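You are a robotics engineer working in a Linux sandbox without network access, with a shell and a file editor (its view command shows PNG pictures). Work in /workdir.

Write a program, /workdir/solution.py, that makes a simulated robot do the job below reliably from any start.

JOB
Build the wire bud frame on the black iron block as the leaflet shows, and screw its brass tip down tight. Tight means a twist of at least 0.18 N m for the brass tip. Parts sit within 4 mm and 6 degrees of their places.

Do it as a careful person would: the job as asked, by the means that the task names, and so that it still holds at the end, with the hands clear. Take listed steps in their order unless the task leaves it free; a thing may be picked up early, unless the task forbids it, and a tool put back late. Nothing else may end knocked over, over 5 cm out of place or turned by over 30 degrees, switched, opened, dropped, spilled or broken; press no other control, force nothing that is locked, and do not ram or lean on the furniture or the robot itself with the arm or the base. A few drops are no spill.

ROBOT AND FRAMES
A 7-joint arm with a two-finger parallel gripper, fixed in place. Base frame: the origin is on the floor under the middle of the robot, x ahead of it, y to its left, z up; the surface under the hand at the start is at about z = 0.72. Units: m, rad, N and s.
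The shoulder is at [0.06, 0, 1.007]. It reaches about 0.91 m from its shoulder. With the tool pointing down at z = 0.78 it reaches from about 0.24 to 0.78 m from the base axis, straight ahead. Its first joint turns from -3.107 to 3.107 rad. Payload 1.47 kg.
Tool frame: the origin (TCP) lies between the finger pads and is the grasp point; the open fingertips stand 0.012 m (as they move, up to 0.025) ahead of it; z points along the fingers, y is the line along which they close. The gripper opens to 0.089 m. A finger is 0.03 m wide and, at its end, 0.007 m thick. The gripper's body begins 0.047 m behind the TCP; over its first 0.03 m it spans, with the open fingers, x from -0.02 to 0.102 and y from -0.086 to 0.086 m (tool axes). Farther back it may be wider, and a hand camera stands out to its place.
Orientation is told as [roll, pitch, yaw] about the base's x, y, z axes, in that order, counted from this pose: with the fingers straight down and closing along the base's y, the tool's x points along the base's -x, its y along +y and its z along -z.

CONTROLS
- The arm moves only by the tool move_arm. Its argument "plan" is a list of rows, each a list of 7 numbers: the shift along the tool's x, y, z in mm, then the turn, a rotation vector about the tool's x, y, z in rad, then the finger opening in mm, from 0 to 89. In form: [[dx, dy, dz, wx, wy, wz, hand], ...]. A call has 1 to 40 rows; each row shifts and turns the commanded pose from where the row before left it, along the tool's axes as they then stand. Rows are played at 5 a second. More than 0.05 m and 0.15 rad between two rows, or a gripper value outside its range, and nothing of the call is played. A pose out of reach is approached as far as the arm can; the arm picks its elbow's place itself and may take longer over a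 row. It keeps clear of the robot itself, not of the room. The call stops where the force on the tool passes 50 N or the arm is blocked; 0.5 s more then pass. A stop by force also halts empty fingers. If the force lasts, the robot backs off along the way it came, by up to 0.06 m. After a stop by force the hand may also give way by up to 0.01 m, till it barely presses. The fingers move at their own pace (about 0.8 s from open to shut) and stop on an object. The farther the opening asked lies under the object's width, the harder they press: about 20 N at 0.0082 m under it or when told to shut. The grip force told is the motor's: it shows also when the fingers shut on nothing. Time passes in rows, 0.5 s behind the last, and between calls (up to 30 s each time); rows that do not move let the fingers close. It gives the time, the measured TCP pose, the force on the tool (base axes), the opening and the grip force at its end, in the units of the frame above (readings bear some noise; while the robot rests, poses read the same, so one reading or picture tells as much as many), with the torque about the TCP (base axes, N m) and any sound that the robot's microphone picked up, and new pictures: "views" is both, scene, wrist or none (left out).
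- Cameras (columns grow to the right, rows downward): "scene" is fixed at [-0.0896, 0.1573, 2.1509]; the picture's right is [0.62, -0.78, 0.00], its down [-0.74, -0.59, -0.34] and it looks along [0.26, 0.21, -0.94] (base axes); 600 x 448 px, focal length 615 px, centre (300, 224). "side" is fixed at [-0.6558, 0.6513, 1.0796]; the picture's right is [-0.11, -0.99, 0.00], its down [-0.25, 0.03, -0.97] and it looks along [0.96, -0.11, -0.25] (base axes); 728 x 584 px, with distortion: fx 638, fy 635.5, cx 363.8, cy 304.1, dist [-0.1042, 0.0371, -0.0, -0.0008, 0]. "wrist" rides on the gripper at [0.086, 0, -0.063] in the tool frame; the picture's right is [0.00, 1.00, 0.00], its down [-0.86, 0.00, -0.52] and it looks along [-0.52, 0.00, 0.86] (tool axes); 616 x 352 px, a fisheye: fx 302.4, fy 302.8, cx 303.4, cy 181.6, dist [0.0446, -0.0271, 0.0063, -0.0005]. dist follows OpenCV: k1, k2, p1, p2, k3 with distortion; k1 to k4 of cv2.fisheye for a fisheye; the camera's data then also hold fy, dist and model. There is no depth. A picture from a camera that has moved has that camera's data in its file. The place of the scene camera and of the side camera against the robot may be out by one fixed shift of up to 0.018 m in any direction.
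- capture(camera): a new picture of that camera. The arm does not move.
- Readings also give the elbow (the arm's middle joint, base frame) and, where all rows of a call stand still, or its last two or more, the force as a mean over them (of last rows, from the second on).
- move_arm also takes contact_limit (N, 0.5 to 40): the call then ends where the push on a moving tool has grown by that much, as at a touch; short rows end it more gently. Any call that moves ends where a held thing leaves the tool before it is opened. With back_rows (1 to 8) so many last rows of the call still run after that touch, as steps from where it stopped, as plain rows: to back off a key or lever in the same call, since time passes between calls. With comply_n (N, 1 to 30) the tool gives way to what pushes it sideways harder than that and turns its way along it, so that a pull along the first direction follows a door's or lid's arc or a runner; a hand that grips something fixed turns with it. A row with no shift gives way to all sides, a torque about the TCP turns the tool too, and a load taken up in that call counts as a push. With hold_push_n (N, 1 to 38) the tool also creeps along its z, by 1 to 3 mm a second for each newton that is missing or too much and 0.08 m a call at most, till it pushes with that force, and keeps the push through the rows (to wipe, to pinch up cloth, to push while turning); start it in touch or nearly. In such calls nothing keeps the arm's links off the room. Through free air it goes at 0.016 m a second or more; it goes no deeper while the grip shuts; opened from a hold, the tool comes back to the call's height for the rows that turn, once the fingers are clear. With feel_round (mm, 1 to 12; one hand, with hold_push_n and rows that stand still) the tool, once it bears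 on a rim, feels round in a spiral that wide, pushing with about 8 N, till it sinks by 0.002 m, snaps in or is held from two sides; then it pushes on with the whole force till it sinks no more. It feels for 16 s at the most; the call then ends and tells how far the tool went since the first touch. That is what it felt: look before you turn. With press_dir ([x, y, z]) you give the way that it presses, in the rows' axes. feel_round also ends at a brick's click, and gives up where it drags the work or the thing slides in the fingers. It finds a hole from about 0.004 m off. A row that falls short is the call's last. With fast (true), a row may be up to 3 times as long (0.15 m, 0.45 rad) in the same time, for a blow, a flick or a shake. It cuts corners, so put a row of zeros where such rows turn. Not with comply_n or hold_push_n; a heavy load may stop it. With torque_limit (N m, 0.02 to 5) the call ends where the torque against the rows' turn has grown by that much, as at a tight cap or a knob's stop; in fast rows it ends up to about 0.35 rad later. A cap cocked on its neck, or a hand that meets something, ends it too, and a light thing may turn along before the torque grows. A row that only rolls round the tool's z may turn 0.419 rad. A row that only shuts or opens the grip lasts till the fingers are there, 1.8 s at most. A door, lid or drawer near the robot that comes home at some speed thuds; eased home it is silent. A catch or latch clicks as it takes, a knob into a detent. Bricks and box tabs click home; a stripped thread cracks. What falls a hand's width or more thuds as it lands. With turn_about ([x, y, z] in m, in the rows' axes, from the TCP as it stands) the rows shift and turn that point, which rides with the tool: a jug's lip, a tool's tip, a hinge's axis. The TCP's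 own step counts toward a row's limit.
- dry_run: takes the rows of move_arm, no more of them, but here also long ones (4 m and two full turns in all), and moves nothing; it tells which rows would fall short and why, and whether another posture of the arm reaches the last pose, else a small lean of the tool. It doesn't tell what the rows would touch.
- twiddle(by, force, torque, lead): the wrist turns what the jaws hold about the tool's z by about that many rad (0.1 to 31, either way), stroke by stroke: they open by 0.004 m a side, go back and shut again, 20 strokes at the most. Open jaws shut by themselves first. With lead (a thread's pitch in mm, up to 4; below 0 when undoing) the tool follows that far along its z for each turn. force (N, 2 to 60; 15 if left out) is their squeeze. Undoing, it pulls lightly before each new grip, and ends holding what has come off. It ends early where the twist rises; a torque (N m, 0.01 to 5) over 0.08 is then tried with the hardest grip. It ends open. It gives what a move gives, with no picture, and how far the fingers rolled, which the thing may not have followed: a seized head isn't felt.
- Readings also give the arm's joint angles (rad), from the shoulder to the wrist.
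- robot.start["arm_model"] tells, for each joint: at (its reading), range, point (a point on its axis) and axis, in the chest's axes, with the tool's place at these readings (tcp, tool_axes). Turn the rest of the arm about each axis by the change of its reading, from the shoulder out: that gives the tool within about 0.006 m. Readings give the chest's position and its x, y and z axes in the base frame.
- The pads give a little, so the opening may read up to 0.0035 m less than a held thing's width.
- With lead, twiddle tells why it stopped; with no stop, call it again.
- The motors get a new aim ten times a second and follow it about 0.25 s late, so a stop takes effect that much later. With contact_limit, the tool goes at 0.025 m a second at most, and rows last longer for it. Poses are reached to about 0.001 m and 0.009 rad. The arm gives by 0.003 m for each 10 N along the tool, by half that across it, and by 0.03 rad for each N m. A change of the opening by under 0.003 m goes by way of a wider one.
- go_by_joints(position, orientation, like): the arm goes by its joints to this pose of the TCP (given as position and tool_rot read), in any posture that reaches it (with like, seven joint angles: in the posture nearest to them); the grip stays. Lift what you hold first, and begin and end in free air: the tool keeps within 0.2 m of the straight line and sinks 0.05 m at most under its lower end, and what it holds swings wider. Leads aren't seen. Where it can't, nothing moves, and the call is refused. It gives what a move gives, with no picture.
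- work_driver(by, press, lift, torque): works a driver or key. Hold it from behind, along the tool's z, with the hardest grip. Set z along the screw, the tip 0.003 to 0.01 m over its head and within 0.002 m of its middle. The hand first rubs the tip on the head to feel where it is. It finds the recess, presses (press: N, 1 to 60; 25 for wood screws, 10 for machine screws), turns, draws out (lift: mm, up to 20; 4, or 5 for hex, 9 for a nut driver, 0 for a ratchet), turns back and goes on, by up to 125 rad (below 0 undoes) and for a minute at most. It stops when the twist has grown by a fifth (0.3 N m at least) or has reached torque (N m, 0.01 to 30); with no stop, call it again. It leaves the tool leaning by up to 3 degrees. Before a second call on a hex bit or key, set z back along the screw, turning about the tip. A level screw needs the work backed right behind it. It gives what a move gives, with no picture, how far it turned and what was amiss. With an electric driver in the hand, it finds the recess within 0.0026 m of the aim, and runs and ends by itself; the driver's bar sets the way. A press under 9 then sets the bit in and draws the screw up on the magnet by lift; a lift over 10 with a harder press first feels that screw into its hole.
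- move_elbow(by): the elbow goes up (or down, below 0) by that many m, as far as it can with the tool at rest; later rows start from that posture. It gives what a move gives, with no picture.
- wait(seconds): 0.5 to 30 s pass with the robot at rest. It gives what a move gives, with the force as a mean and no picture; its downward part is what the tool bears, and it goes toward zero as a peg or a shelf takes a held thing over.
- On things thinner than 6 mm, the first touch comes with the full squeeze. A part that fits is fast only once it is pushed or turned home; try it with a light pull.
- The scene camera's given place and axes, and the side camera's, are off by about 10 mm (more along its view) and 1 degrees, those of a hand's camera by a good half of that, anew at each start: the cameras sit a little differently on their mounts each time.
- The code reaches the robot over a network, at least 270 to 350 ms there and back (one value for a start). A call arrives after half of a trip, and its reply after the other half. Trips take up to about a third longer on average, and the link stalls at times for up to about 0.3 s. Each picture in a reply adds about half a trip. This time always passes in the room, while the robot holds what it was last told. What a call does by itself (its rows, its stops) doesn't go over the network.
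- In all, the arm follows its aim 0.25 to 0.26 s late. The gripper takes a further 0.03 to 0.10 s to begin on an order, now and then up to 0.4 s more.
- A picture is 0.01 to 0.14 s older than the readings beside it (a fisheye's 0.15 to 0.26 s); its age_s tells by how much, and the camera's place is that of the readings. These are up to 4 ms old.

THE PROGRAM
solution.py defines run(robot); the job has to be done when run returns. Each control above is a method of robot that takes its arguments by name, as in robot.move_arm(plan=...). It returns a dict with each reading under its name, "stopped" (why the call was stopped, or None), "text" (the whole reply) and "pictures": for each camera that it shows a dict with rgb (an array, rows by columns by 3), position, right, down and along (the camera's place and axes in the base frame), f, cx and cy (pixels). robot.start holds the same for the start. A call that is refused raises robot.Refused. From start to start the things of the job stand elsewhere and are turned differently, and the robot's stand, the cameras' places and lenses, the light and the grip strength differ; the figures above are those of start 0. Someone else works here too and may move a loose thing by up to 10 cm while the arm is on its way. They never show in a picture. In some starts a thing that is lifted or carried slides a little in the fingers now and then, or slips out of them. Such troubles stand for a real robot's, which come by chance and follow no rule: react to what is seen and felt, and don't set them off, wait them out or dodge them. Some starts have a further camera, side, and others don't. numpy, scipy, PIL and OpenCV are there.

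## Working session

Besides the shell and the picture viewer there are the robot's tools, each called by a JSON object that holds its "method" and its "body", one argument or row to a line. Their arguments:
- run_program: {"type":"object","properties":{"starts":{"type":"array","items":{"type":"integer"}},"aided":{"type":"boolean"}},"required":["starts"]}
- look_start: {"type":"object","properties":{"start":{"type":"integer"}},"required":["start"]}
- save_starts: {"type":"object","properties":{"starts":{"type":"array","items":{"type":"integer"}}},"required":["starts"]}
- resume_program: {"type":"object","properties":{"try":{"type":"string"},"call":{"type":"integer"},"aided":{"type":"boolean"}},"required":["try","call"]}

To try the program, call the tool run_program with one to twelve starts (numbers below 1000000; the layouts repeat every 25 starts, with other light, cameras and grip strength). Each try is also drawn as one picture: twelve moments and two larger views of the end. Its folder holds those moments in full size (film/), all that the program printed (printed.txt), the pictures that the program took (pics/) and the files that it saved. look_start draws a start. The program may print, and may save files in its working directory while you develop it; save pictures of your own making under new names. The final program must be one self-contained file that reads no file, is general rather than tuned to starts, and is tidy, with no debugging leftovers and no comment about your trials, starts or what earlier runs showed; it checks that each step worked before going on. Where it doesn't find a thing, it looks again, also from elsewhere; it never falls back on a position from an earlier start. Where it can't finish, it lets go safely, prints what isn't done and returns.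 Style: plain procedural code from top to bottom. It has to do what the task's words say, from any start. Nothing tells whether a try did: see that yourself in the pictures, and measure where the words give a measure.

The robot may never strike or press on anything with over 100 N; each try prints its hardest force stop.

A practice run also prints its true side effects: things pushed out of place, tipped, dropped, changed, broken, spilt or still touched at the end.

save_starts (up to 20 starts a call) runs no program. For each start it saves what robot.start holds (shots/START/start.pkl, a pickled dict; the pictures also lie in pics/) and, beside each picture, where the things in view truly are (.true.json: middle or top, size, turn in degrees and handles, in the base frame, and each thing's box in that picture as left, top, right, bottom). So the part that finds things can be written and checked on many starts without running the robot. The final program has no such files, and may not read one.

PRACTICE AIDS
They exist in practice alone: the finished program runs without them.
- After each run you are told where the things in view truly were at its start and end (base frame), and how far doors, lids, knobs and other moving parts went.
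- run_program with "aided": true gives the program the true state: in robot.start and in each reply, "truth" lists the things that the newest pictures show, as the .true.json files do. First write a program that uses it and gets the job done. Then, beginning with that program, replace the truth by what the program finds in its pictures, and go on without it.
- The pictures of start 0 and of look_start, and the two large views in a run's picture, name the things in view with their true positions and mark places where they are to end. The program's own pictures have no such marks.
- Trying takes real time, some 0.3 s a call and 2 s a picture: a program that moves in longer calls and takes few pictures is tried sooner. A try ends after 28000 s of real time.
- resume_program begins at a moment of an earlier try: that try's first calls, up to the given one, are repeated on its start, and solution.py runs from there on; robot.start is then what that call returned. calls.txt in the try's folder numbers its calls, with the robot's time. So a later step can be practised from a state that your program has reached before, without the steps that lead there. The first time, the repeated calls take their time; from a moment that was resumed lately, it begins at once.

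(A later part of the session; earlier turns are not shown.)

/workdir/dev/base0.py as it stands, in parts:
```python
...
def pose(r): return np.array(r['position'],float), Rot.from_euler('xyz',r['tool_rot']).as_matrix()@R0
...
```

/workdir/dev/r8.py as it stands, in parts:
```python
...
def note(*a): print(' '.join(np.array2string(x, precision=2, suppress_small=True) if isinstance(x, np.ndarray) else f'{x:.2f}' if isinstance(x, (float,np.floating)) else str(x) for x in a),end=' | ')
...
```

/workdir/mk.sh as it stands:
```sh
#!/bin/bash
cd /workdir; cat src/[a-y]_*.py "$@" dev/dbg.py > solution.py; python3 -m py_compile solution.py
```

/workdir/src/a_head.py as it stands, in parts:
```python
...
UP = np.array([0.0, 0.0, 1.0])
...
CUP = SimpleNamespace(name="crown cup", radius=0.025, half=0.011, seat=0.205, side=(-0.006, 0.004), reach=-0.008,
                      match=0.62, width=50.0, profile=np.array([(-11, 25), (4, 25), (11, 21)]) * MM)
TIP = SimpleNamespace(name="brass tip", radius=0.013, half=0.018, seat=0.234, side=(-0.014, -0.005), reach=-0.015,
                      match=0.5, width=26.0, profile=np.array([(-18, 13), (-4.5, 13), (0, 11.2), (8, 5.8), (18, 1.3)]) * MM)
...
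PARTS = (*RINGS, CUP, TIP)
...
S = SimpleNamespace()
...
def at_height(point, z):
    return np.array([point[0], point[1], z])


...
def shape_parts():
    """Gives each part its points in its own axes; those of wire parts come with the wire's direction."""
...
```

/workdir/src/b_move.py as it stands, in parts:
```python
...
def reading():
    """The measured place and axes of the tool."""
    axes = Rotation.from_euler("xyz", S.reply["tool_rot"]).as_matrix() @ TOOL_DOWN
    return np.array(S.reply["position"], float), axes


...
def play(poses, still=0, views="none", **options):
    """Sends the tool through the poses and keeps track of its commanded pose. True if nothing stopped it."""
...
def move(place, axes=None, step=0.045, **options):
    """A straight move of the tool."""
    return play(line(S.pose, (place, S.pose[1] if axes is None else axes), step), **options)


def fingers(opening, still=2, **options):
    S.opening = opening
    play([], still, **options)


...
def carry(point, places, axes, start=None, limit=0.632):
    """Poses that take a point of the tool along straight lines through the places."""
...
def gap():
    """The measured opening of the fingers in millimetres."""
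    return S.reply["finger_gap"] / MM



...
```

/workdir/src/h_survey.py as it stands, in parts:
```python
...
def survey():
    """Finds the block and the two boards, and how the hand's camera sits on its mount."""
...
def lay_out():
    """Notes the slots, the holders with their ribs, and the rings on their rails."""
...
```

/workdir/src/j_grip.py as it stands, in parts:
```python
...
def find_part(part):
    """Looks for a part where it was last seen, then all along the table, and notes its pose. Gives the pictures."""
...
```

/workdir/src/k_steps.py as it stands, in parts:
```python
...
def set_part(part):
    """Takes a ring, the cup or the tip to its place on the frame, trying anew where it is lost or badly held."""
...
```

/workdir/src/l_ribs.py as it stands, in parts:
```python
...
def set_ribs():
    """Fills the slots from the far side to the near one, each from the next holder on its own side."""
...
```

```bash
cd /workdir && cat src/c_cam.py src/g_parts.py src/g_ribspot.py src/f_prong.py; cat dev/lib.py; cat dev/u7.py
```

```text
# ---------------------------------------------------------------- pictures

def wrist_picture():
    """The newest picture of the hand's camera, tied to the tool's measured place, with the fingers blanked out."""
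    place, axes = reading()
    picture = dict(S.reply["pictures"]["wrist"], tool=place)
    smooth = cv2.GaussianBlur(picture["rgb"].astype(np.float32), (0, 0), 0.7)
    red, green, blue, _ = shares(smooth)
    picture["tone"] = np.sqrt(smooth + 10)
    picture["brass"] = ramp(blue / red, 0.55, 0.35) * ramp(green / red, 1.75, 1.35)
    for box in box_points(hand_boxes(np.array([gap()])))[0, :4]:
        for finger in (box[box[:, 1] > 0], box[box[:, 1] < 0]):
            if len(finger):
                outline = cv2.convexHull(project(picture, placed(place, axes, finger)).round().astype(np.int32))
                cv2.fillConvexPoly(picture["tone"], outline, (np.nan,) * 3)
    return picture


def camera(picture, mount=None):
    """Place and axes of the hand's camera, with the error of its mount taken out."""
    mount = S.mount if mount is None else mount
    axes = Rotation.from_matrix(np.stack([picture["right"], picture["down"], picture["along"]], 1)).as_matrix()
    return picture["tool"] + axes @ (CAMERA_AT @ CAMERA_AXES + mount[:3]), axes @ turn(mount[3:])


def project(picture, points, mount=None):
    """Pixels (column, row) at which the fisheye shows these points."""
    place, axes = camera(picture, mount)
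    local = (points - place) @ axes
    radius = np.hypot(local[..., 0], local[..., 1]) + 1e-12
    angle = np.arctan2(radius, local[..., 2])
    bent = angle * (1 + np.polyval([*picture["dist"][::-1], 0], np.minimum(angle, 1.5) ** 2)) / radius
    return np.stack([picture["f"] * local[..., 0] * bent + picture["cx"],
                     picture["fy"] * local[..., 1] * bent + picture["cy"]], -1)


def look_up(picture, pixels, layer):
    """The picture's values at a two-dimensional array of pixels; NaN outside the picture."""
    return cv2.remap(np.asarray(picture[layer], np.float32), pixels.astype(np.float32), None, cv2.INTER_LINEAR,
                     borderMode=cv2.BORDER_CONSTANT, borderValue=(np.nan,) * 3)


def sample(picture, points, layer="rgb"):
    return look_up(picture, project(picture, points), layer)


def patch(centre, yaw, along, across):
    """A level grid of points, indexed by the offsets along yaw and to the left of it."""
    return centre + along[:, None, None] * heading(yaw) + across[None, :, None] * heading(yaw + np.pi / 2)


def span(half, step):
    count = int(round(half / step))
    return np.arange(-count, count + 1) * step


def shares(colours):
    """Red, green and blue as parts of their sum, and the brightness."""
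    total = colours.sum(-1) + 3.0
    return (colours[..., 0] + 1) / total, (colours[..., 1] + 1) / total, (colours[..., 2] + 1) / total, total / 3


def ramp(value, low, high):
    return np.nan_to_num(np.clip((value - low) / (high - low), 0, 1))


def correlate(image, kernel):
    return cv2.filter2D(image.astype(np.float32), -1, kernel.astype(np.float32), borderType=cv2.BORDER_CONSTANT)



# ---------------------------------------------------------------- seeing loose parts

def spokes(axes, count):
    """Unit vectors all round each of several axes."""
    first = unit(np.cross(axes, [0.59, 0.47, 0.66]))
    angles = np.arange(count)[:, None] * 2 * np.pi / count
    return first[:, None] * np.cos(angles) + np.cross(axes, first)[:, None] * np.sin(angles)


def circle_edges(picture, centres, axes, radius, count):
    """Points round several circles, and the directions that lead across each circle in the picture."""
    outward = spokes(axes, count)
    points = centres[:, None] + radius * outward
    return points, unit(np.cross(np.cross(axes[:, None], outward), points - camera(picture)[0]))


def silhouette(picture, centres, axes, profile):
    """Points on the outline of a round solid in several poses, with outward directions and weights."""
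    outward = spokes(unit(centres - camera(picture)[0]), 20)
    along = (outward * axes[:, None]).sum(-1, keepdims=True)
    across = outward - along * axes[:, None]
    extent = along * profile[:, 0] + np.linalg.norm(across, axis=-1, keepdims=True) * profile[:, 1]
    farthest = profile[extent.argmax(-1)]
    corners = centres[:, None] + farthest[..., :1] * axes[:, None] + farthest[..., 1:] * unit(across)
    sides = np.roll(corners, -1, 1) - corners
    normals = unit(outward + np.roll(outward, -1, 1))
    lengths = np.abs((sides * unit(np.roll(outward, -1, 1) - outward)).sum(-1))
    points = np.concatenate([corners + sides * share for share in (0.17, 0.5, 0.83)], 1)
    return points, np.tile(normals, (1, 3, 1)), np.tile(lengths / lengths.sum(1, keepdims=True), 3) / 3


def pixel_size(picture, centres):
    return np.linalg.norm(centres.mean(0) - camera(picture)[0]) / picture["f"]


def step_across(picture, points, across):
    """How clearly the colour changes across an outline, from 0 to 1 at each of its points."""
    change = sample(picture, points + across, "tone") - sample(picture, points - across, "tone")
    return np.nan_to_num(np.tanh(np.linalg.norm(change, axis=-1) / 2.0), nan=0.2)


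def greyness(tone):
    return ramp(tone[..., 2] / (tone.max(-1) + 0.01), 0.72, 0.85)


def wire_strength(left, wire, right):
    """How clearly a grey wire stands out from the colours on both sides of it, from 0 to 1; NaN where hidden."""
    contrast = np.minimum(np.linalg.norm(wire - left, axis=-1), np.linalg.norm(wire - right, axis=-1))
    return np.tanh(contrast / 2.5) * greyness(wire)


def wire_match(picture, part, centres, axes):
    """How well a ring in each of these poses follows wires in the picture."""
    points = placed(centres, axes, part.points)
    across = unit(np.cross(placed(0 * centres, axes, part.directions), points - camera(picture)[0]))
    pixels = project(picture, points)
    width = project(picture, points + part.wire * across) - pixels
    clear = 0.7 * width + 1.2 * unit(width)
    left, one, other, right = (look_up(picture, pixels + offset, "tone")
                               for offset in (-clear, -0.2 * width, 0.2 * width, clear))
    return np.nan_to_num(wire_strength(left, (one + other) / 2, right), nan=0.3).mean(1)


def cup_match(picture, centres, axes):
    """How well the cup in each of these poses explains the picture: its hole, its even top, its outline."""
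    pixel = pixel_size(picture, centres)
    tops = centres + CUP.half * axes
    hole, rim = (circle_edges(picture, tops, axes, radius, 24) for radius in (0.0047, CUP.profile[-1, 1]))
    outline, outward, weights = silhouette(picture, centres, axes, CUP.profile)
    face = np.nan_to_num(sample(picture, tops[:, None] + 0.013 * spokes(axes, 16), "tone"))
    even = ramp(face.std(1).max(-1), 1.6, 0.6) * greyness(face.mean(1))
    edges = (0.35 * step_across(picture, hole[0], hole[1] * 1.3 * pixel).mean(1)
             + 0.4 * step_across(picture, rim[0], rim[1] * 1.5 * pixel).mean(1)
             + 0.25 * (step_across(picture, outline, outward * 1.5 * pixel) * weights).sum(1))
    return edges * (0.3 + 0.7 * even)


def tip_match(picture, centres, axes):
    """How well the tip's outline in each of these poses parts brass from what is not brass."""
    pixel = pixel_size(picture, centres)
    outline, outward, weights = silhouette(picture, centres, axes, TIP.profile)
    inside, outside = (np.nan_to_num(sample(picture, outline + outward * way * (2 * pixel + 0.001), "brass"))
                       for way in (-1, 1))
    edge = step_across(picture, outline, outward * 1.3 * pixel)
    return ((inside - outside) * (0.3 + 0.7 * edge) * weights).sum(1)


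def match(pictures, part, centres, axes):
    if part is RIB:
        return rib_match(pictures, centres, axes)
    if part is CUP or part is TIP:
        solid_match = cup_match if part is CUP else tip_match
        return np.mean([solid_match(picture, centres, axes[..., 2]) for picture in pictures], 0)
    return np.mean([wire_match(picture, part, centres, axes) for picture in pictures], 0)


def best_pose(rating, pose, shifts, tilts, frame, rounds):
    """Searches round a pose, so far along and about the axes of the frame, for the best rating and its pose."""
    random = np.random.default_rng(0)

    def poses(trials):
        steps = np.clip(trials, -3, 3) * np.r_[shifts, tilts]
        centres, axes = swung(pose, frame[0], steps[:, 3:] @ frame[1].T)
        return centres + steps[:, :3] @ frame[1].T, axes

    mean, scatter, best = np.zeros(6), np.eye(6), np.zeros((1, 6))
    for count in [600] + [160] * rounds:
        trials = np.vstack([best, random.multivariate_normal(mean, scatter, count)])
        leaders = trials[np.argsort(0.002 * (trials ** 2).sum(1) - rating(*poses(trials)))[:20]]
        weights = np.linspace(2, 0.1, 20) / 21
        scatter = 0.25 * scatter + 0.75 * np.cov(leaders.T, aweights=weights)
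        mean, best = weights @ leaders, leaders[:1]
    centres, axes = poses(best)
    return float(rating(centres, axes)[0]), (centres[0], axes[0])


def fit_part(pictures, part, pose, shifts, tilts, frame=None, rounds=14):
    """The match and the pose of the part that explain the pictures best; the frame is the part's own by default."""
    return best_pose(lambda *poses: match(pictures, part, *poses), pose, shifts, tilts, frame or pose, rounds)


def fit_resting(pictures, part, pose, shifts, tilts, rounds=14):
    """Like fit_part, for a part that is likely to touch the ground and cannot be in it."""
    def rating(centres, axes):
        points = placed(centres, axes, part.points[::2])
        over = (points[..., 2] - ground(points, -MM)).min(1) - getattr(part, "wire", 0.0) / 2
        return match(pictures, part, centres, axes) - 20 * (np.abs(over) - MM).clip(0, 0.005)

    return best_pose(rating, pose, shifts, tilts, pose, rounds)


def best_of(fits):
    return max(fits, key=lambda fit: fit[0], default=(0.0, None))


def likely_places(picture, part, centre, half):
    """The few places on the table near centre that look most like a round part."""
    step = 1.5 * MM
    points = patch(at_height(centre, table_height() + 0.024), 0.0, span(half, step), span(half, step))
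    radius = np.hypot(*np.meshgrid(span(part.radius + 0.012, step), span(part.radius + 0.012, step)))

    def mean_within(image, inner, outer):
        zone = (radius >= inner) & (radius < outer)
        return correlate(np.nan_to_num(image), zone / zone.sum())

    tone = np.nan_to_num(sample(picture, points, "tone"))
    if part is TIP:
        brass = sample(picture, points, "brass")
        score = mean_within(brass, 0, 0.011) - mean_within(brass, 0.020, 0.025)
    elif part is CUP:
        green = tone[..., 1]
        face = mean_within(green, 0.008, 0.016)
        uneven = np.sqrt(np.abs(mean_within(green ** 2, 0.008, 0.016) - face ** 2))
        hole = np.abs(face - mean_within(green, 0, 0.003))
        score = np.tanh(hole / 3) * ramp(uneven, 1.5, 0.2) * mean_within(greyness(tone), 0.008, 0.016) ** 2
    else:
        ridge = cv2.morphologyEx(tone[..., 2], cv2.MORPH_TOPHAT, np.ones((7, 7), np.uint8))
        score = mean_within(np.tanh(ridge / 2) * greyness(tone), part.radius - 0.003, part.radius + 0.003)
    score *= ground(points) < table_height() + HOLDER_HEIGHT + MM
    peaks = np.argwhere((score == ndimage.maximum_filter(score, 13)) & (score > 0.15))
    return [points[tuple(peak)] for peak in sorted(peaks, key=lambda peak: -score[tuple(peak)])[:3]]


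def spot_round_part(pictures, part, centre, half):
    """The match and the pose of a ring, the cup or the tip, if it lies on the table near centre."""
    places = []
    for place in (place for picture in pictures for place in likely_places(picture, part, centre, half)):
        if all(np.linalg.norm(place - other) > 0.008 for other in places):
            places.append(place)
    drop = 0.010 if part is CUP else 0.004
    _, pose = best_of(fit_part(pictures, part, (place - drop * UP, np.eye(3)), [0.004, 0.004, 0.005], [0.12, 0.12, 0],
                               rounds=6) for place in places)
    if pose is None:
        return 0.0, None
    tilt = 0.25 if part is TIP else 0.003 / part.radius
    guesses = [pose, (pose[0], np.eye(3))]
    if part is TIP:
        lying = at_height(pose[0], ground(pose[0]) + TIP.radius)
        guesses += [(lying, axes_about(unit(aside - 0.15 * UP))) for aside in circle(1.0, 0.0, 8)[1:]]
    return best_of(fit_resting(pictures, part, guess, [0.003] * 3, [tilt, tilt, 0]) for guess in guesses)


# ---------------------------------------------------------------- seeing a fallen rib

def mark_wires(picture, place):
    """Adds to a picture, for eight directions, how much each pixel stands out as an unknown wire near a place."""
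    tone = picture["tone"]
    scale = max(2.5, 1.0 + 0.65 * RIB.wire / pixel_size(picture, place[None]))
    pixels = np.stack(np.meshgrid(np.arange(tone.shape[1]), np.arange(tone.shape[0])), -1)
    unknown = np.ones(tone.shape[:2], np.uint8)
    for pixel in project(picture, obstacles(RIB)).round().astype(int):
        cv2.circle(unknown, tuple(pixel.tolist()), 3, 0, -1)
    sharp, wide = [], []
    for along in heading(np.arange(8) * np.pi / 8)[:, :2]:
        left, right = (look_up(picture, pixels + way * scale * along[::-1] * [-1, 1], "tone") for way in (-1, 1))
        ridge = {"ridge": np.nan_to_num(np.tanh(np.sqrt(((tone - left) * (tone - right)).sum(-1).clip(0)) / 1.5))}
        wire = np.nan_to_num(np.mean([look_up(ridge, pixels + step * along, "ridge") for step in range(-3, 4)], 0))
        sharp.append((wire - cv2.GaussianBlur(wire, (0, 0), 1.6 * scale)) * unknown)
        spread = cv2.GaussianBlur(cv2.dilate(sharp[-1], np.ones((3, 3))), (0, 0), 0.6 * scale)
        wide.append(spread - cv2.GaussianBlur(spread, (0, 0), 2.8 * scale))
    picture.update(sharp=np.vstack(sharp), wide=np.vstack(wide), any=cv2.dilate(np.max(sharp, 0), np.ones((2, 2))))


def rib_match(pictures, centres, axes, layer="sharp"):
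    """How well a rib in each of these poses follows the wires in the pictures; what is seen end-on counts for less."""
    every = 1 if layer == "sharp" else 2
    points = placed(centres, axes, RIB.points[::every])
    directions = placed(0 * centres, axes, RIB.directions[::every])
    matches = []
    for picture in pictures:
        if layer not in picture:
            mark_wires(picture, centres.mean(0))
        pixels, sights = project(picture, points), unit(points - camera(picture)[0])
        steps = project(picture, points + MM * directions) - pixels
        rows = len(picture["tone"])
        inside = (pixels[..., 1] > 0) & (pixels[..., 1] < rows - 1)
        pixels[..., 1] += rows * (np.round(np.arctan2(steps[..., 1], steps[..., 0]) * 8 / np.pi) % 8)
        wires = np.nan_to_num(look_up(picture, pixels, layer)) * inside * np.sqrt(1 - (sights * directions).sum(-1) ** 2)
        facing = np.abs((axes[..., 1] * sights.mean(1)).sum(-1))
        matches.append(2.5 * wires.mean(1) * (0.3 + 2 * facing).clip(0, 1))
    return np.mean(matches, 0)


def wire_points(pictures, centre, half):
    """The points over the table near centre at which all pictures agree best on a wire."""
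    step = 2.5 * MM
    floor = patch(at_height(centre, table_height()), 0.0, span(half, step), span(half, step))
    cells = floor[:, :, None] + np.arange(0.0, 0.26, step)[:, None] * UP
    views = [np.nan_to_num(sample(picture, cells.reshape(len(cells), -1, 3), "any")) for picture in pictures]
    wires = np.sqrt(np.clip(views, 0, None)).mean(0).reshape(cells.shape[:3]) ** 2
    wires *= cells[..., 2] > ground(floor, -step)[..., None] - step
    wires *= (ground(floor) < table_height() + 0.04)[..., None] | (cells[..., 2] > ground(floor, step)[..., None] + step)
    peaks = np.argwhere(wires == ndimage.maximum_filter(wires, 3))
    return cells[tuple(peaks[np.argsort(-wires[tuple(peaks.T)])[:1500]].T)]


def frames_along(lines, asides):
    across = unit(np.cross(lines, asides))
    return np.stack([unit(lines), across, np.cross(unit(lines), across)], -1)


def rib_guesses(points, count=300000):
    """Many poses of a rib that pass through two of the points, those that pass near the most others first."""
    random = np.random.default_rng(0)
    pairs = cKDTree(points).query_pairs(0.17, output_type="ndarray")
    pairs = pairs[np.linalg.norm(points[pairs[:, 0]] - points[pairs[:, 1]], axis=1) > 0.08]
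    first, second = points[random.permuted(pairs[random.integers(len(pairs), size=count)], axis=1).T]
    own = RIB.points[np.argwhere(RIB.points[:, None, 2] < RIB.points[:, 2])]
    own = own[np.argsort(np.linalg.norm(own[:, 1] - own[:, 0], axis=1))]
    lengths = np.linalg.norm(second - first, axis=1) + random.normal(0, MM, count)
    low, high = own[np.searchsorted(np.linalg.norm(own[:, 1] - own[:, 0], axis=1), lengths)].swapaxes(0, 1)
    asides = np.where(random.random((count, 1)) < 0.5, UP, 0.0) * random.choice([-6, 6], (count, 1))
    axes = (frames_along(second - first, asides + random.normal(size=(count, 3)))
            @ frames_along(high - low, np.eye(3)[1]).swapaxes(1, 2))
    centres = first - (axes @ low[..., None])[..., 0]
    step, corner = 2.5 * MM, points.min(0) - 0.02
    empty = np.ones(((points.max(0) + 0.02 - corner) / step).astype(int), bool)
    empty[tuple(((points - corner) / step).round().astype(int).T)] = False
    nearness = np.exp(-(ndimage.distance_transform_edt(empty) / 2.2) ** 2)
    index = ((placed(centres, axes, RIB.points[::4]) - corner) / step + 0.5).astype(int).clip(0, np.array(empty.shape) - 1)
    order = np.argsort(-nearness[index[..., 0], index[..., 1], index[..., 2]].mean(1))
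    return centres[order], axes[order]


def rough_rib(pictures, pose):
    return best_pose(lambda *poses: rib_match(pictures, *poses, "wide"), pose, [0.005] * 3, [0.05, 0.05, 0.2], pose, 6)


def fit_rib(pictures, pose):
    return fit_part(pictures, RIB, pose, [0.002] * 3, [0.02, 0.02, 0.08])


def spot_rib(pictures, centre, half):
    """The match and the pose of a rib that lies or leans near centre, other than the standing ones."""
    for picture in pictures:
        mark_wires(picture, centre)
    centres, axes = (column[:15000] for column in rib_guesses(wire_points(pictures, centre, half)))
    guesses = []
    for index in np.argsort(-rib_match(pictures, centres, axes, "wide"))[:1000]:
        if len(guesses) < 20 and all(np.linalg.norm(centres[index] - other[0])
                                     + 0.02 * np.linalg.norm(axes[index] - other[1]) > 0.02 for other in guesses):
            guesses.append((centres[index], axes[index]))
    rough = sorted((rough_rib(pictures, pose) for pose in guesses), key=lambda fit: -fit[0])
    note('rough', np.array([fit[0] for fit in rough[:8]]) * 100)
    return best_of(fit_rib(pictures, pose) for _, pose in rough[:3])

# ---------------------------------------------------------------- seeing a rib

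def prong_end(picture, expected, outward, aside, length, width):
    """Where a rib's lowest prong, seen end-on from above, ends: the point at the expected height, and its contrast.

    The end is sought within length of the expected point along outward, and within width along aside.
    """
    step = 0.25 * MM
    along, across = span(length + 0.007, step), span(width + 0.003, step)
    points = expected + along[:, None, None] * outward + across[None, :, None] * aside
    colours = ndimage.gaussian_filter(np.nan_to_num(sample(picture, points)), (0, 1.5, 0))
    colours = np.sqrt(colours + 10)
    left, middle, right = colours[:, :-24], colours[:, 12:-12], colours[:, 24:]
    wire = np.minimum(np.linalg.norm(middle - left, axis=2), np.linalg.norm(middle - right, axis=2))
    seen = ramp(wire, 0.4, 1.6)
    total = np.cumsum(seen, 0)
    score = ((total[28:-28] - total[:-56]) - (total[56:] - total[28:-28])) / 28
    score += 0.02 * ndimage.uniform_filter1d(wire, 28, 0)[14:-42]
    row, column = np.unravel_index(score.argmax(), score.shape)
    profile = wire[row + 16:row + 41, column]
    inside = np.median(profile[2:9])
    end = along[row + 22] + step * (ramp(profile[6:], 0.3 * inside, 0.7 * inside).sum() - 0.5)
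    weight = np.clip(wire[row + 14:row + 26].mean(0) - 0.5 * inside, 0, None)[max(column - 8, 0):column + 9] + 1e-9
    offset = weight @ across[12:-12][max(column - 8, 0):column + 9] / weight.sum()
    return expected + end * outward + offset * aside, float(score[row, column])

import sys,time,glob,pickle;sys.path.insert(0,'/workdir/dev')
from d9 import *
for f in sorted(glob.glob('/workdir/src/*.py')):exec(compile(open(f).read(),f,'exec'))
np.set_printoptions(precision=2,suppress=True,linewidth=200)
def load(n,s): return pickle.load(open(f'/workdir/runs/{n:03d}_start{s}/log.pkl','rb'))
def rd(r): S.reply=r; return reading()
def tru(r,name,near=None):
    T=[t for t in (r.get('truth') or []) if t['name']==name]
    if near is not None:T.sort(key=lambda t:np.linalg.norm(np.array(t['centre'][:2])-near[:2]))
    return T[0] if T else None
def bgr(p): return np.ascontiguousarray(p['rgb'][...,::-1])
def note(*a): pass
def pic(r): S.reply=r; return wrist_picture()
shape_parts()
exec(open('dev/lib.py').read())
L=load(int(sys.argv[1]),int(sys.argv[2]));a,b=int(sys.argv[3]),int(sys.argv[4])
for i,r in list(enumerate(L))[a:b]:
    o=[]
    for n in sys.argv[5:]:
        t=tru(r,n)
        if t and r.get('pictures'):o.append((np.round(np.array(t['centre'])*1000).astype(int).tolist(),t['tilt']))
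    print(i,r['tag'],r['call'][0][:4],len(r['call'][1].get('plan',[])),np.round(np.array(r['position'])*1000,1),np.array(r['wrist_force']),'g%.1f'%(r['finger_gap']*1000),(r['stopped'] or '')[10:45],o,*[l for l in r['text'].splitlines() if 'heard' in l])
```

```bash
cd /workdir && cat > src/z_run.py <<'EOF'


# ---------------------------------------------------------------- the job

def find_small_parts():
    """Makes sure that the places of the cup and the tip are known, so that the hand can keep clear of them."""
    for part in (CUP, TIP):
        if part.name not in S.poses:
            find_part(part)


def stand_clear():
    """Sets down whatever is still in the fingers, and takes the hand up and away from the work."""
    S.pose = reading()
    if gap() > S.opening + 1.0:
        move(S.pose[0] - 0.35 * UP, contact_limit=3.0)
        fingers(min(89.0, gap() + 12), 3)
    play(carry(np.zeros(3), [at_height(S.pose[0], max(S.pose[0][2], 1.13))], S.pose[1]))


def run(robot):
    S.robot, S.reply, S.opening, S.mount, S.poses = robot, robot.start, 89.0, np.zeros(6), {}
    S.pose = reading()
    shape_parts()
    remaining = ["ribs"] + [part.name for part in PARTS]
    try:
        survey()
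        lay_out()
        set_ribs()
        remaining.pop(0)
        find_small_parts()
        for part in PARTS:
            set_part(part)
            remaining.pop(0)
        print("The frame is built and its tip is tight.")
    except (Unfinished, robot.Refused) as trouble:
        note('UNFINISHED', trouble)
        print(f"Stopped: {trouble}. Not done: {', '.join(remaining)}.")
    stand_clear()
EOF
./mk.sh src/z_run.py
```

```text
(no output)
```

{"method": "run_program", "body": {
  "starts": [102,111,113,108,106,112,115,100,101,116],
  "aided": true
}}

```text
start 102: the program ran to its end; ended at 801 s after 264 calls; force stops 0; side effects: none; picture: runs/025_start102/film.png
truly, at the start (base frame, m): iron block middle [0.661, -0.025, 0.848], turned -83.0 degrees; wire rib middle [0.625, 0.106, 0.846], turned 0.0 degrees; wire rib middle [0.625, 0.148, 0.846], turned 0.0 degrees; wire rib middle [0.625, 0.19, 0.846], turned 0.0 degrees; wire rib middle [0.625, 0.232, 0.846], turned 0.0 degrees; wire rib middle [0.615, -0.155, 0.846], turned 2.0 degrees; wire rib middle [0.617, -0.197, 0.846], turned 2.0 degrees; wire rib middle [0.618, -0.239, 0.846], turned 2.0 degrees; wire rib middle [0.62, -0.281, 0.846], turned 2.0 degrees; woven wire band middle [0.633, 0.349, 0.74], turned -90.0 degrees; large twisted hoop middle [0.632, -0.397, 0.744], turned -88.0 degrees; small twisted hoop middle [0.633, 0.349, 0.744], turned -90.0 degrees; crown cup middle [0.524, -0.596, 0.731], turned 3.0 degrees; brass tip middle [0.581, -0.525, 0.742], turned 103.0 degrees; long piece of binding wire middle [0.759, 0.095, 0.721]; parts board middle [0.629, -0.317, 0.733], turned -88.0 degrees
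truly, at the end (base frame, m): iron block middle [0.661, -0.025, 0.848], turned -83.0 degrees; wire rib middle [0.716, -0.019, 0.843], turned 7.0 degrees; wire rib middle [0.696, 0.018, 0.843], turned 52.0 degrees; wire rib middle [0.655, 0.03, 0.843], turned 97.0 degrees; wire rib middle [0.62, 0.011, 0.843], turned 142.0 degrees; wire rib middle [0.705, -0.058, 0.843], turned -38.0 degrees; wire rib middle [0.667, -0.079, 0.843], turned -83.0 degrees; wire rib middle [0.627, -0.067, 0.843], turned -128.0 degrees; wire rib middle [0.607, -0.031, 0.843], turned -173.0 degrees; woven wire band middle [0.66, -0.026, 0.813], turned -97.0 degrees; large twisted hoop middle [0.66, -0.027, 0.871], turned -94.0 degrees; small twisted hoop middle [0.66, -0.026, 0.916], turned 58.0 degrees; crown cup middle [0.524, -0.596, 0.731], turned 3.0 degrees; brass tip middle [0.581, -0.525, 0.742], turned 103.0 degrees
truly, parts that move: straight wire end turns from 0 (shut) to 178 (open) degrees: -0 at the start, -0 to -0 on the way, -0 at the end; straight wire end tip turns from 0 (shut) to 178 (open) degrees: -0 at the start, -0 to -0 on the way, -0 at the end; short hooked wire end tip turns from 0 (shut) to 178 (open) degrees: -0 at the start, -0 to -0 on the way, -0 at the end
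Stopped: the crown cup could not be gripped. Not done: crown cup, brass tip.

start 111: the program ran to its end; ended at 910 s after 286 calls; force stops 0; side effects: none; picture: runs/025_start111/film.png
truly, at the start (base frame, m): iron block middle [0.395, 0.419, 0.848], turned -38.0 degrees; wire rib middle [0.293, 0.514, 0.846], turned 45.0 degrees; wire rib middle [0.264, 0.544, 0.846], turned 45.0 degrees; wire rib middle [0.234, 0.574, 0.846], turned 45.0 degrees; wire rib middle [0.204, 0.603, 0.846], turned 45.0 degrees; wire rib middle [0.487, 0.321, 0.846], turned 45.0 degrees; wire rib middle [0.517, 0.291, 0.846], turned 45.0 degrees; wire rib middle [0.546, 0.261, 0.846], turned 45.0 degrees; wire rib middle [0.576, 0.231, 0.846], turned 45.0 degrees; woven wire band middle [0.127, 0.692, 0.74], turned -45.0 degrees; large twisted hoop middle [0.664, 0.155, 0.744], turned -45.0 degrees; small twisted hoop middle [0.127, 0.692, 0.744], turned -45.0 degrees; crown cup middle [0.721, 0.013, 0.731], turned 58.0 degrees; brass tip middle [0.66, 0.351, 0.738], turned -93.0 degrees; parts board middle [0.607, 0.211, 0.733], turned -45.0 degrees
truly, at the end (base frame, m): iron block middle [0.395, 0.419, 0.848], turned -38.0 degrees; wire rib middle [0.428, 0.463, 0.843], turned 52.0 degrees; wire rib middle [0.389, 0.474, 0.843], turned 97.0 degrees; wire rib middle [0.352, 0.454, 0.843], turned 142.0 degrees; wire rib middle [0.34, 0.415, 0.843], turned -173.0 degrees; wire rib middle [0.449, 0.428, 0.843], turned 7.0 degrees; wire rib middle [0.439, 0.386, 0.843], turned -38.0 degrees; wire rib middle [0.402, 0.365, 0.843], turned -83.0 degrees; wire rib middle [0.362, 0.375, 0.843], turned -128.0 degrees; woven wire band middle [0.393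, 0.419, 0.813], turned -62.0 degrees; large twisted hoop middle [0.394, 0.418, 0.871], turned -49.0 degrees; small twisted hoop middle [0.395, 0.421, 0.916], turned -35.0 degrees; crown cup middle [0.395, 0.419, 0.955], turned 57.0 degrees; brass tip middle [0.395, 0.419, 0.984], turned 5.0 degrees; leaflet middle [0.571, 0.668, 0.853], turned -35.0 degrees
truly, parts that move: straight wire end tip turns from 0 (shut) to 178 (open) degrees: -0 at the start, -0 to -0 on the way, -0 at the end
The frame is built and its tip is tight.

start 113: the program ran to its end; ended at 944 s after 278 calls; force stops 0; side effects: none; picture: runs/025_start113/film.png
truly, at the start (base frame, m): iron block middle [0.698, -0.005, 0.848], turned -90.0 degrees; wire rib middle [0.649, 0.165, 0.846], turned 0.0 degrees; wire rib middle [0.649, 0.207, 0.846], turned 0.0 degrees; wire rib middle [0.649, 0.249, 0.846], turned 0.0 degrees; wire rib middle [0.649, 0.291, 0.846], turned 0.0 degrees; wire rib middle [0.671, -0.118, 0.846], turned 0.0 degrees; wire rib middle [0.671, -0.16, 0.846], turned 0.0 degrees; wire rib middle [0.671, -0.202, 0.846], turned 0.0 degrees; wire rib middle [0.671, -0.244, 0.846], turned 0.0 degrees; woven wire band middle [0.658, 0.409, 0.74], turned -90.0 degrees; large twisted hoop middle [0.679, -0.36, 0.744], turned -90.0 degrees; small twisted hoop middle [0.658, 0.409, 0.744], turned -90.0 degrees; crown cup middle [0.772, -0.214, 0.74], turned 102.0 degrees; brass tip middle [0.564, -0.352, 0.738], turned 146.0 degrees; parts board middle [0.679, -0.28, 0.733], turned -90.0 degrees
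truly, at the end (base frame, m): iron block middle [0.698, -0.005, 0.848], turned -90.0 degrees; wire rib middle [0.753, -0.005, 0.843], turned 0.0 degrees; wire rib middle [0.737, 0.034, 0.843], turned 45.0 degrees; wire rib middle [0.698, 0.051, 0.843], turned 90.0 degrees; wire rib middle [0.661, 0.036, 0.843], turned 135.0 degrees; wire rib middle [0.737, -0.043, 0.843], turned -45.0 degrees; wire rib middle [0.699, -0.059, 0.843], turned -90.0 degrees; wire rib middle [0.659, -0.044, 0.843], turned -135.0 degrees; wire rib middle [0.643, -0.005, 0.843], turned 180.0 degrees; woven wire band middle [0.698, -0.002, 0.813], turned -113.0 degrees; large twisted hoop middle [0.697, -0.003, 0.871], turned -102.0 degrees; small twisted hoop middle [0.699, -0.003, 0.916], turned -125.0 degrees; crown cup middle [0.698, -0.005, 0.955], turned 103.0 degrees; brass tip middle [0.698, -0.005, 0.984], turned 77.0 degrees; leaflet middle [0.937, 0.05, 0.853], turned -89.0 degrees
truly, parts that move: long hooked wire end middle turns from 0 (shut) to 178 (open) degrees: 0 at the start, 0 to 0 on the way, 0 at the end
The frame is built and its tip is tight.

start 108: the program ran to its end; ended at 933 s after 284 calls; force stops 0; side effects: none; picture: runs/025_start108/film.png
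truly, at the start (base frame, m): iron block middle [0.561, 0.388, 0.848], turned -48.0 degrees; wire rib middle [0.419, 0.432, 0.846], turned 42.0 degrees; wire rib middle [0.391, 0.463, 0.846], turned 42.0 degrees; wire rib middle [0.363, 0.494, 0.846], turned 42.0 degrees; wire rib middle [0.335, 0.525, 0.846], turned 42.0 degrees; wire rib middle [0.628, 0.25, 0.846], turned 45.0 degrees; wire rib middle [0.658, 0.22, 0.846], turned 45.0 degrees; wire rib middle [0.688, 0.19, 0.846], turned 45.0 degrees; wire rib middle [0.718, 0.161, 0.846], turned 45.0 degrees; woven wire band middle [0.262, 0.618, 0.74], turned -48.0 degrees; large twisted hoop middle [0.805, 0.084, 0.744], turned -45.0 degrees; small twisted hoop middle [0.262, 0.618, 0.744], turned -48.0 degrees; crown cup middle [0.539, 0.215, 0.736], turned 118.0 degrees; brass tip middle [0.882, -0.057, 0.738], turned 109.0 degrees; parts board middle [0.749, 0.141, 0.733], turned -45.0 degrees
truly, at the end (base frame, m): iron block middle [0.561, 0.388, 0.848], turned -47.0 degrees; wire rib middle [0.6, 0.427, 0.843], turned 43.0 degrees; wire rib middle [0.561, 0.443, 0.843], turned 88.0 degrees; wire rib middle [0.524, 0.428, 0.843], turned 132.0 degrees; wire rib middle [0.506, 0.393, 0.843], turned 178.0 degrees; wire rib middle [0.617, 0.385, 0.843], turned -2.0 degrees; wire rib middle [0.599, 0.347, 0.843], turned -47.0 degrees; wire rib middle [0.559, 0.333, 0.843], turned -92.0 degrees; wire rib middle [0.522, 0.349, 0.843], turned -137.0 degrees; woven wire band middle [0.561, 0.388, 0.813], turned -62.0 degrees; large twisted hoop middle [0.561, 0.386, 0.871], turned -14.0 degrees; small twisted hoop middle [0.56, 0.386, 0.916], turned -41.0 degrees; crown cup middle [0.561, 0.388, 0.955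], turned 159.0 degrees; brass tip middle [0.561, 0.388, 0.984], turned 170.0 degrees; leaflet middle [0.713, 0.588, 0.853], turned -44.0 degrees
truly, parts that move: straight wire end turns from 0 (shut) to 178 (open) degrees: -0 at the start, -0 to -0 on the way, -0 at the end; straight wire end tip turns from 0 (shut) to 178 (open) degrees: -0 at the start, -0 to -0 on the way, -0 at the end
The frame is built and its tip is tight.

start 106: the program ran to its end; ended at 1404 s after 379 calls; force stops 0; side effects: none; picture: runs/025_start106/film.png
truly, at the start (base frame, m): iron block middle [0.518, 0.4, 0.848], turned -32.0 degrees; wire rib middle [0.395, 0.477, 0.846], turned 47.0 degrees; wire rib middle [0.365, 0.506, 0.846], turned 47.0 degrees; wire rib middle [0.334, 0.535, 0.846], turned 47.0 degrees; wire rib middle [0.303, 0.564, 0.846], turned 47.0 degrees; wire rib middle [0.596, 0.258, 0.846], turned 46.0 degrees; wire rib middle [0.626, 0.229, 0.846], turned 46.0 degrees; wire rib middle [0.656, 0.2, 0.846], turned 46.0 degrees; wire rib middle [0.686, 0.17, 0.846], turned 46.0 degrees; woven wire band middle [0.223, 0.65, 0.74], turned -43.0 degrees; large twisted hoop middle [0.775, 0.095, 0.744], turned -44.0 degrees; small twisted hoop middle [0.223, 0.65, 0.744], turned -43.0 degrees; crown cup middle [0.464, 0.26, 0.731], turned 168.0 degrees; brass tip middle [0.731, 0.315, 0.733], turned 139.0 degrees
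truly, at the end (base frame, m): iron block middle [0.518, 0.4, 0.848], turned -32.0 degrees; wire rib middle [0.548, 0.447, 0.843], turned 58.0 degrees; wire rib middle [0.506, 0.454, 0.843], turned 103.0 degrees; wire rib middle [0.472, 0.429, 0.843], turned 147.0 degrees; wire rib middle [0.464, 0.391, 0.843], turned -167.0 degrees; wire rib middle [0.571, 0.412, 0.843], turned 13.0 degrees; wire rib middle [0.565, 0.371, 0.843], turned -32.0 degrees; wire rib middle [0.531, 0.346, 0.843], turned -77.0 degrees; wire rib middle [0.49, 0.353, 0.843], turned -122.0 degrees; woven wire band middle [0.517, 0.399, 0.813], turned -43.0 degrees; large twisted hoop middle [0.521, 0.4, 0.871], turned -39.0 degrees; small twisted hoop middle [0.518, 0.399, 0.916], turned 41.0 degrees; crown cup middle [0.518, 0.401, 0.955], turned -144.0 degrees; brass tip middle [0.518, 0.4, 0.984], turned -61.0 degrees; leaflet middle [0.668, 0.629, 0.853], turned -50.0 degrees
truly, parts that move: straight wire end tip turns from 0 (shut) to 178 (open) degrees: -0 at the start, -0 to -0 on the way, -0 at the end; long hooked wire end tip turns from 0 (shut) to 178 (open) degrees: 0 at the start, 0 to 0 on the way, 0 at the end; long hooked wire end middle turns from 0 (shut) to 178 (open) degrees: 0 at the start, 0 to 0 on the way, 0 at the end
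The frame is built and its tip is tight.

start 112: the program ran to its end; ended at 1267 s after 360 calls; force stops 0; side effects: none; picture: runs/025_start112/film.png
truly, at the start (base frame, m): iron block middle [0.572, 0.298, 0.848], turned -143.0 degrees; wire rib middle [0.417, 0.383, 0.846], turned 44.0 degrees; wire rib middle [0.387, 0.413, 0.846], turned 44.0 degrees; wire rib middle [0.358, 0.443, 0.846], turned 44.0 degrees; wire rib middle [0.329, 0.473, 0.846], turned 44.0 degrees; wire rib middle [0.628, 0.179, 0.846], turned 45.0 degrees; wire rib middle [0.658, 0.149, 0.846], turned 45.0 degrees; wire rib middle [0.688, 0.12, 0.846], turned 45.0 degrees; wire rib middle [0.717, 0.09, 0.846], turned 45.0 degrees; woven wire band middle [0.252, 0.563, 0.74], turned -46.0 degrees; large twisted hoop middle [0.805, 0.013, 0.744], turned -45.0 degrees; small twisted hoop middle [0.252, 0.563, 0.744], turned -46.0 degrees; crown cup middle [0.573, 0.071, 0.735], turned -4.0 degrees; brass tip middle [0.907, -0.136, 0.738], turned 64.0 degrees; parts board middle [0.315, 0.499, 0.733], turned -46.0 degrees; long piece of binding wire middle [0.54, 0.462, 0.721]
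truly, at the end (base frame, m): iron block middle [0.572, 0.298, 0.848], turned -143.0 degrees; wire rib middle [0.615, 0.331, 0.843], turned 37.0 degrees; wire rib middle [0.577, 0.352, 0.843], turned 82.0 degrees; wire rib middle [0.539, 0.342, 0.843], turned 127.0 degrees; wire rib middle [0.517, 0.307, 0.843], turned 172.0 degrees; wire rib middle [0.626, 0.29, 0.843], turned -8.0 degrees; wire rib middle [0.606, 0.255, 0.843], turned -53.0 degrees; wire rib middle [0.564, 0.243, 0.843], turned -98.0 degrees; wire rib middle [0.528, 0.264, 0.843], turned -143.0 degrees; woven wire band middle [0.57, 0.296, 0.813], turned -47.0 degrees; large twisted hoop middle [0.573, 0.296, 0.871], turned -31.0 degrees; small twisted hoop middle [0.571, 0.297, 0.916], turned -47.0 degrees; crown cup middle [0.572, 0.298, 0.955], turned -20.0 degrees; brass tip middle [0.703, 0.171, 0.74], turned 100.0 degrees; long hooked wire end tip middle [0.07, 0.826, 0.963], turned to 0.0 degrees (shut 0.0, open 178.0); long hooked wire end middle middle [0.071, 0.824, 0.955], turned to 0.0 degrees (shut 0.0, open 178.0)
truly, parts that move: long hooked wire end middle turns from 0 (shut) to 178 (open) degrees: 0 at the start, 0 to 0 on the way, 0 at the end; long hooked wire end tip turns from 0 (shut) to 178 (open) degrees: 0 at the start, 0 to 0 on the way, 0 at the end
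Stopped: the brass tip was not found. Not done: brass tip.

start 115: the program ran to its end; ended at 1171 s after 343 calls; force stops 0; side effects: none; picture: runs/025_start115/film.png
truly, at the start (base frame, m): iron block middle [0.487, -0.402, 0.848], turned -132.0 degrees; wire rib middle [0.588, -0.295, 0.846], turned -41.0 degrees; wire rib middle [0.615, -0.263, 0.846], turned -41.0 degrees; wire rib middle [0.643, -0.231, 0.846], turned -41.0 degrees; wire rib middle [0.67, -0.199, 0.846], turned -41.0 degrees; wire rib middle [0.398, -0.482, 0.846], turned -44.0 degrees; wire rib middle [0.369, -0.513, 0.846], turned -44.0 degrees; wire rib middle [0.34, -0.543, 0.846], turned -44.0 degrees; wire rib middle [0.31, -0.573, 0.846], turned -44.0 degrees; woven wire band middle [0.753, -0.115, 0.74], turned -131.0 degrees; large twisted hoop middle [0.236, -0.663, 0.744], turned -134.0 degrees; small twisted hoop middle [0.753, -0.115, 0.744], turned -131.0 degrees; crown cup middle [0.425, -0.58, 0.74], turned -130.0 degrees; brass tip middle [0.092, -0.773, 0.738], turned 124.0 degrees; parts board middle [0.291, -0.605, 0.733], turned -134.0 degrees
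truly, at the end (base frame, m): iron block middle [0.487, -0.402, 0.848], turned -132.0 degrees; wire rib middle [0.528, -0.439, 0.843], turned -42.0 degrees; wire rib middle [0.542, -0.402, 0.843], turned 3.0 degrees; wire rib middle [0.525, -0.363, 0.843], turned 48.0 degrees; wire rib middle [0.488, -0.347, 0.843], turned 93.0 degrees; wire rib middle [0.492, -0.457, 0.843], turned -87.0 degrees; wire rib middle [0.452, -0.444, 0.843], turned -132.0 degrees; wire rib middle [0.432, -0.407, 0.843], turned -177.0 degrees; wire rib middle [0.448, -0.363, 0.843], turned 138.0 degrees; woven wire band middle [0.488, -0.4, 0.813], turned -153.0 degrees; large twisted hoop middle [0.489, -0.401, 0.871], turned -103.0 degrees; small twisted hoop middle [0.488, -0.4, 0.916], turned -80.0 degrees; crown cup middle [0.487, -0.401, 0.955], turned -128.0 degrees; brass tip middle [0.487, -0.402, 0.984], turned 4.0 degrees; leaflet middle [0.723, -0.546, 0.853], turned -130.0 degrees
truly, parts that move: straight wire end tip turns from 0 (shut) to 178 (open) degrees: -0 at the start, -0 to -0 on the way, -0 at the end; short hooked wire end middle turns from 0 (shut) to 178 (open) degrees: 0 at the start, 0 to 0 on the way, 0 at the end
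The frame is built and its tip is tight.

start 100: the program ran to its end; ended at 992 s after 344 calls; force stops 0; side effects: none; picture: runs/025_start100/film.png
truly, at the start (base frame, m): iron block middle [0.286, 0.505, 0.848], turned -48.0 degrees; wire rib middle [0.159, 0.568, 0.846], turned 44.0 degrees; wire rib middle [0.13, 0.598, 0.846], turned 44.0 degrees; wire rib middle [0.101, 0.629, 0.846], turned 44.0 degrees; wire rib middle [0.072, 0.659, 0.846], turned 44.0 degrees; wire rib middle [0.346, 0.391, 0.846], turned 45.0 degrees; wire rib middle [0.375, 0.362, 0.846], turned 45.0 degrees; wire rib middle [0.405, 0.332, 0.846], turned 45.0 degrees; wire rib middle [0.435, 0.302, 0.846], turned 45.0 degrees; woven wire band middle [-0.003, 0.749, 0.74], turned -46.0 degrees; large twisted hoop middle [0.523, 0.225, 0.744], turned -45.0 degrees; small twisted hoop middle [-0.003, 0.749, 0.744], turned -46.0 degrees; crown cup middle [0.666, 0.132, 0.731], turned 139.0 degrees; brass tip middle [0.415, 0.17, 0.742], turned -37.0 degrees; parts board middle [0.466, 0.282, 0.733], turned -45.0 degrees
truly, at the end (base frame, m): iron block middle [0.286, 0.505, 0.848], turned -48.0 degrees; wire rib middle [0.286, 0.56, 0.843], turned 87.0 degrees; wire rib middle [0.249, 0.546, 0.843], turned 132.0 degrees; wire rib middle [0.231, 0.508, 0.843], turned 177.0 degrees; wire rib middle [0.243, 0.47, 0.843], turned -138.0 degrees; wire rib middle [0.324, 0.544, 0.843], turned 42.0 degrees; wire rib middle [0.341, 0.504, 0.843], turned -3.0 degrees; wire rib middle [0.323, 0.464, 0.843], turned -48.0 degrees; wire rib middle [0.284, 0.45, 0.843], turned -93.0 degrees; woven wire band middle [0.284, 0.503, 0.813], turned -44.0 degrees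; large twisted hoop middle [0.284, 0.503, 0.871], turned -13.0 degrees; small twisted hoop middle [0.286, 0.503, 0.916], turned -61.0 degrees; crown cup middle [0.285, 0.506, 0.955], turned 143.0 degrees; brass tip middle [0.515, 0.234, 0.747], turned -27.0 degrees; parts board middle [0.466, 0.282, 0.733], turned -45.0 degrees; wire S-hook middle [0.629, 0.36, 0.722], turned 120.0 degrees
Stopped: the brass tip is not in its place. Not done: brass tip.

start 101: the program ran to its end; ended at 1031 s after 330 calls; force stops 0; side effects: none; picture: runs/025_start101/film.png
truly, at the start (base frame, m): iron block middle [0.463, 0.337, 0.848], turned -54.0 degrees; wire rib middle [0.348, 0.447, 0.846], turned 44.0 degrees; wire rib middle [0.319, 0.477, 0.846], turned 44.0 degrees; wire rib middle [0.29, 0.507, 0.846], turned 44.0 degrees; wire rib middle [0.261, 0.537, 0.846], turned 44.0 degrees; wire rib middle [0.57, 0.233, 0.846], turned 43.0 degrees; wire rib middle [0.599, 0.202, 0.846], turned 43.0 degrees; wire rib middle [0.627, 0.171, 0.846], turned 43.0 degrees; wire rib middle [0.656, 0.14, 0.846], turned 43.0 degrees; woven wire band middle [0.184, 0.627, 0.74], turned -46.0 degrees; large twisted hoop middle [0.741, 0.061, 0.744], turned -47.0 degrees; small twisted hoop middle [0.184, 0.627, 0.744], turned -46.0 degrees; crown cup middle [0.734, 0.068, 0.74], turned -47.0 degrees; brass tip middle [0.751, 0.338, 0.738], turned -162.0 degrees; parts board middle [0.687, 0.119, 0.733], turned -47.0 degrees
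truly, at the end (base frame, m): iron block middle [0.463, 0.337, 0.848], turned -54.0 degrees; wire rib middle [0.472, 0.391, 0.843], turned 81.0 degrees; wire rib middle [0.431, 0.382, 0.843], turned 126.0 degrees; wire rib middle [0.408, 0.344, 0.843], turned 171.0 degrees; wire rib middle [0.418, 0.305, 0.843], turned -144.0 degrees; wire rib middle [0.507, 0.37, 0.843], turned 36.0 degrees; wire rib middle [0.517, 0.328, 0.843], turned -9.0 degrees; wire rib middle [0.497, 0.294, 0.843], turned -54.0 degrees; wire rib middle [0.452, 0.283, 0.843], turned -99.0 degrees; woven wire band middle [0.461, 0.337, 0.813], turned -28.0 degrees; large twisted hoop middle [0.462, 0.336, 0.871], turned -16.0 degrees; small twisted hoop middle [0.464, 0.336, 0.916], turned -47.0 degrees; crown cup middle [0.464, 0.337, 0.955], turned -17.0 degrees; brass tip middle [0.463, 0.337, 0.984], turned 19.0 degrees; leaflet middle [0.613, 0.593, 0.853], turned -50.0 degrees
truly, parts that move: straight wire end tip turns from 0 (shut) to 178 (open) degrees: -0 at the start, -0 to -0 on the way, -0 at the end
The frame is built and its tip is tight.

start 116: the program ran to its end; ended at 800 s after 247 calls; force stops 0; side effects: none; picture: runs/025_start116/film.png
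truly, at the start (base frame, m): iron block middle [0.483, 0.448, 0.848], turned -42.0 degrees; wire rib middle [0.347, 0.509, 0.846], turned 41.0 degrees; wire rib middle [0.319, 0.541, 0.846], turned 41.0 degrees; wire rib middle [0.291, 0.572, 0.846], turned 41.0 degrees; wire rib middle [0.264, 0.604, 0.846], turned 41.0 degrees; wire rib middle [0.56, 0.312, 0.846], turned 44.0 degrees; wire rib middle [0.59, 0.282, 0.846], turned 44.0 degrees; wire rib middle [0.619, 0.252, 0.846], turned 44.0 degrees; wire rib middle [0.648, 0.222, 0.846], turned 44.0 degrees; woven wire band middle [0.192, 0.698, 0.74], turned -49.0 degrees; large twisted hoop middle [0.735, 0.144, 0.744], turned -46.0 degrees; small twisted hoop middle [0.192, 0.698, 0.744], turned -49.0 degrees; crown cup middle [0.662, 0.38, 0.737], turned -172.0 degrees; brass tip middle [0.856, -0.007, 0.738], turned 77.0 degrees; parts board middle [0.251, 0.63, 0.733], turned -49.0 degrees
truly, at the end (base frame, m): iron block middle [0.466, 0.465, 0.848], turned -15.0 degrees; wire rib middle [0.481, 0.519, 0.843], turned 75.0 degrees; wire rib middle [0.438, 0.513, 0.843], turned 120.0 degrees; wire rib middle [0.413, 0.48, 0.843], turned 165.0 degrees; wire rib middle [0.418, 0.439, 0.843], turned -150.0 degrees; wire rib middle [0.514, 0.494, 0.843], turned 30.0 degrees; wire rib middle [0.521, 0.452, 0.843], turned -15.0 degrees; wire rib middle [0.496, 0.418, 0.843], turned -60.0 degrees; wire rib middle [0.449, 0.412, 0.843], turned -105.0 degrees; woven wire band middle [0.465, 0.465, 0.813], turned -38.0 degrees; large twisted hoop middle [0.466, 0.465, 0.871], turned 22.0 degrees; small twisted hoop middle [0.465, 0.465, 0.916], turned -5.0 degrees; crown cup middle [0.662, 0.38, 0.737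], turned -172.0 degrees; brass tip middle [0.856, -0.007, 0.738], turned 77.0 degrees; long hooked wire end tip middle [-0.001, 0.967, 0.963], turned to 0.0 degrees (shut 0.0, open 178.0); long hooked wire end middle middle [0.0, 0.966, 0.955], turned to 0.0 degrees (shut 0.0, open 178.0)
truly, parts that move: straight wire end tip turns from 0 (shut) to 178 (open) degrees: -0 at the start, -0 to -0 on the way, -0 at the end; long hooked wire end tip turns from 0 (shut) to 178 (open) degrees: 0 at the start, 0 to 0 on the way, 0 at the end; long hooked wire end middle turns from 0 (shut) to 178 (open) degrees: 0 at the start, 0 to 0 on the way, 0 at the end
Stopped: the small hoop was not found. Not done: small hoop, crown cup, brass tip.
```

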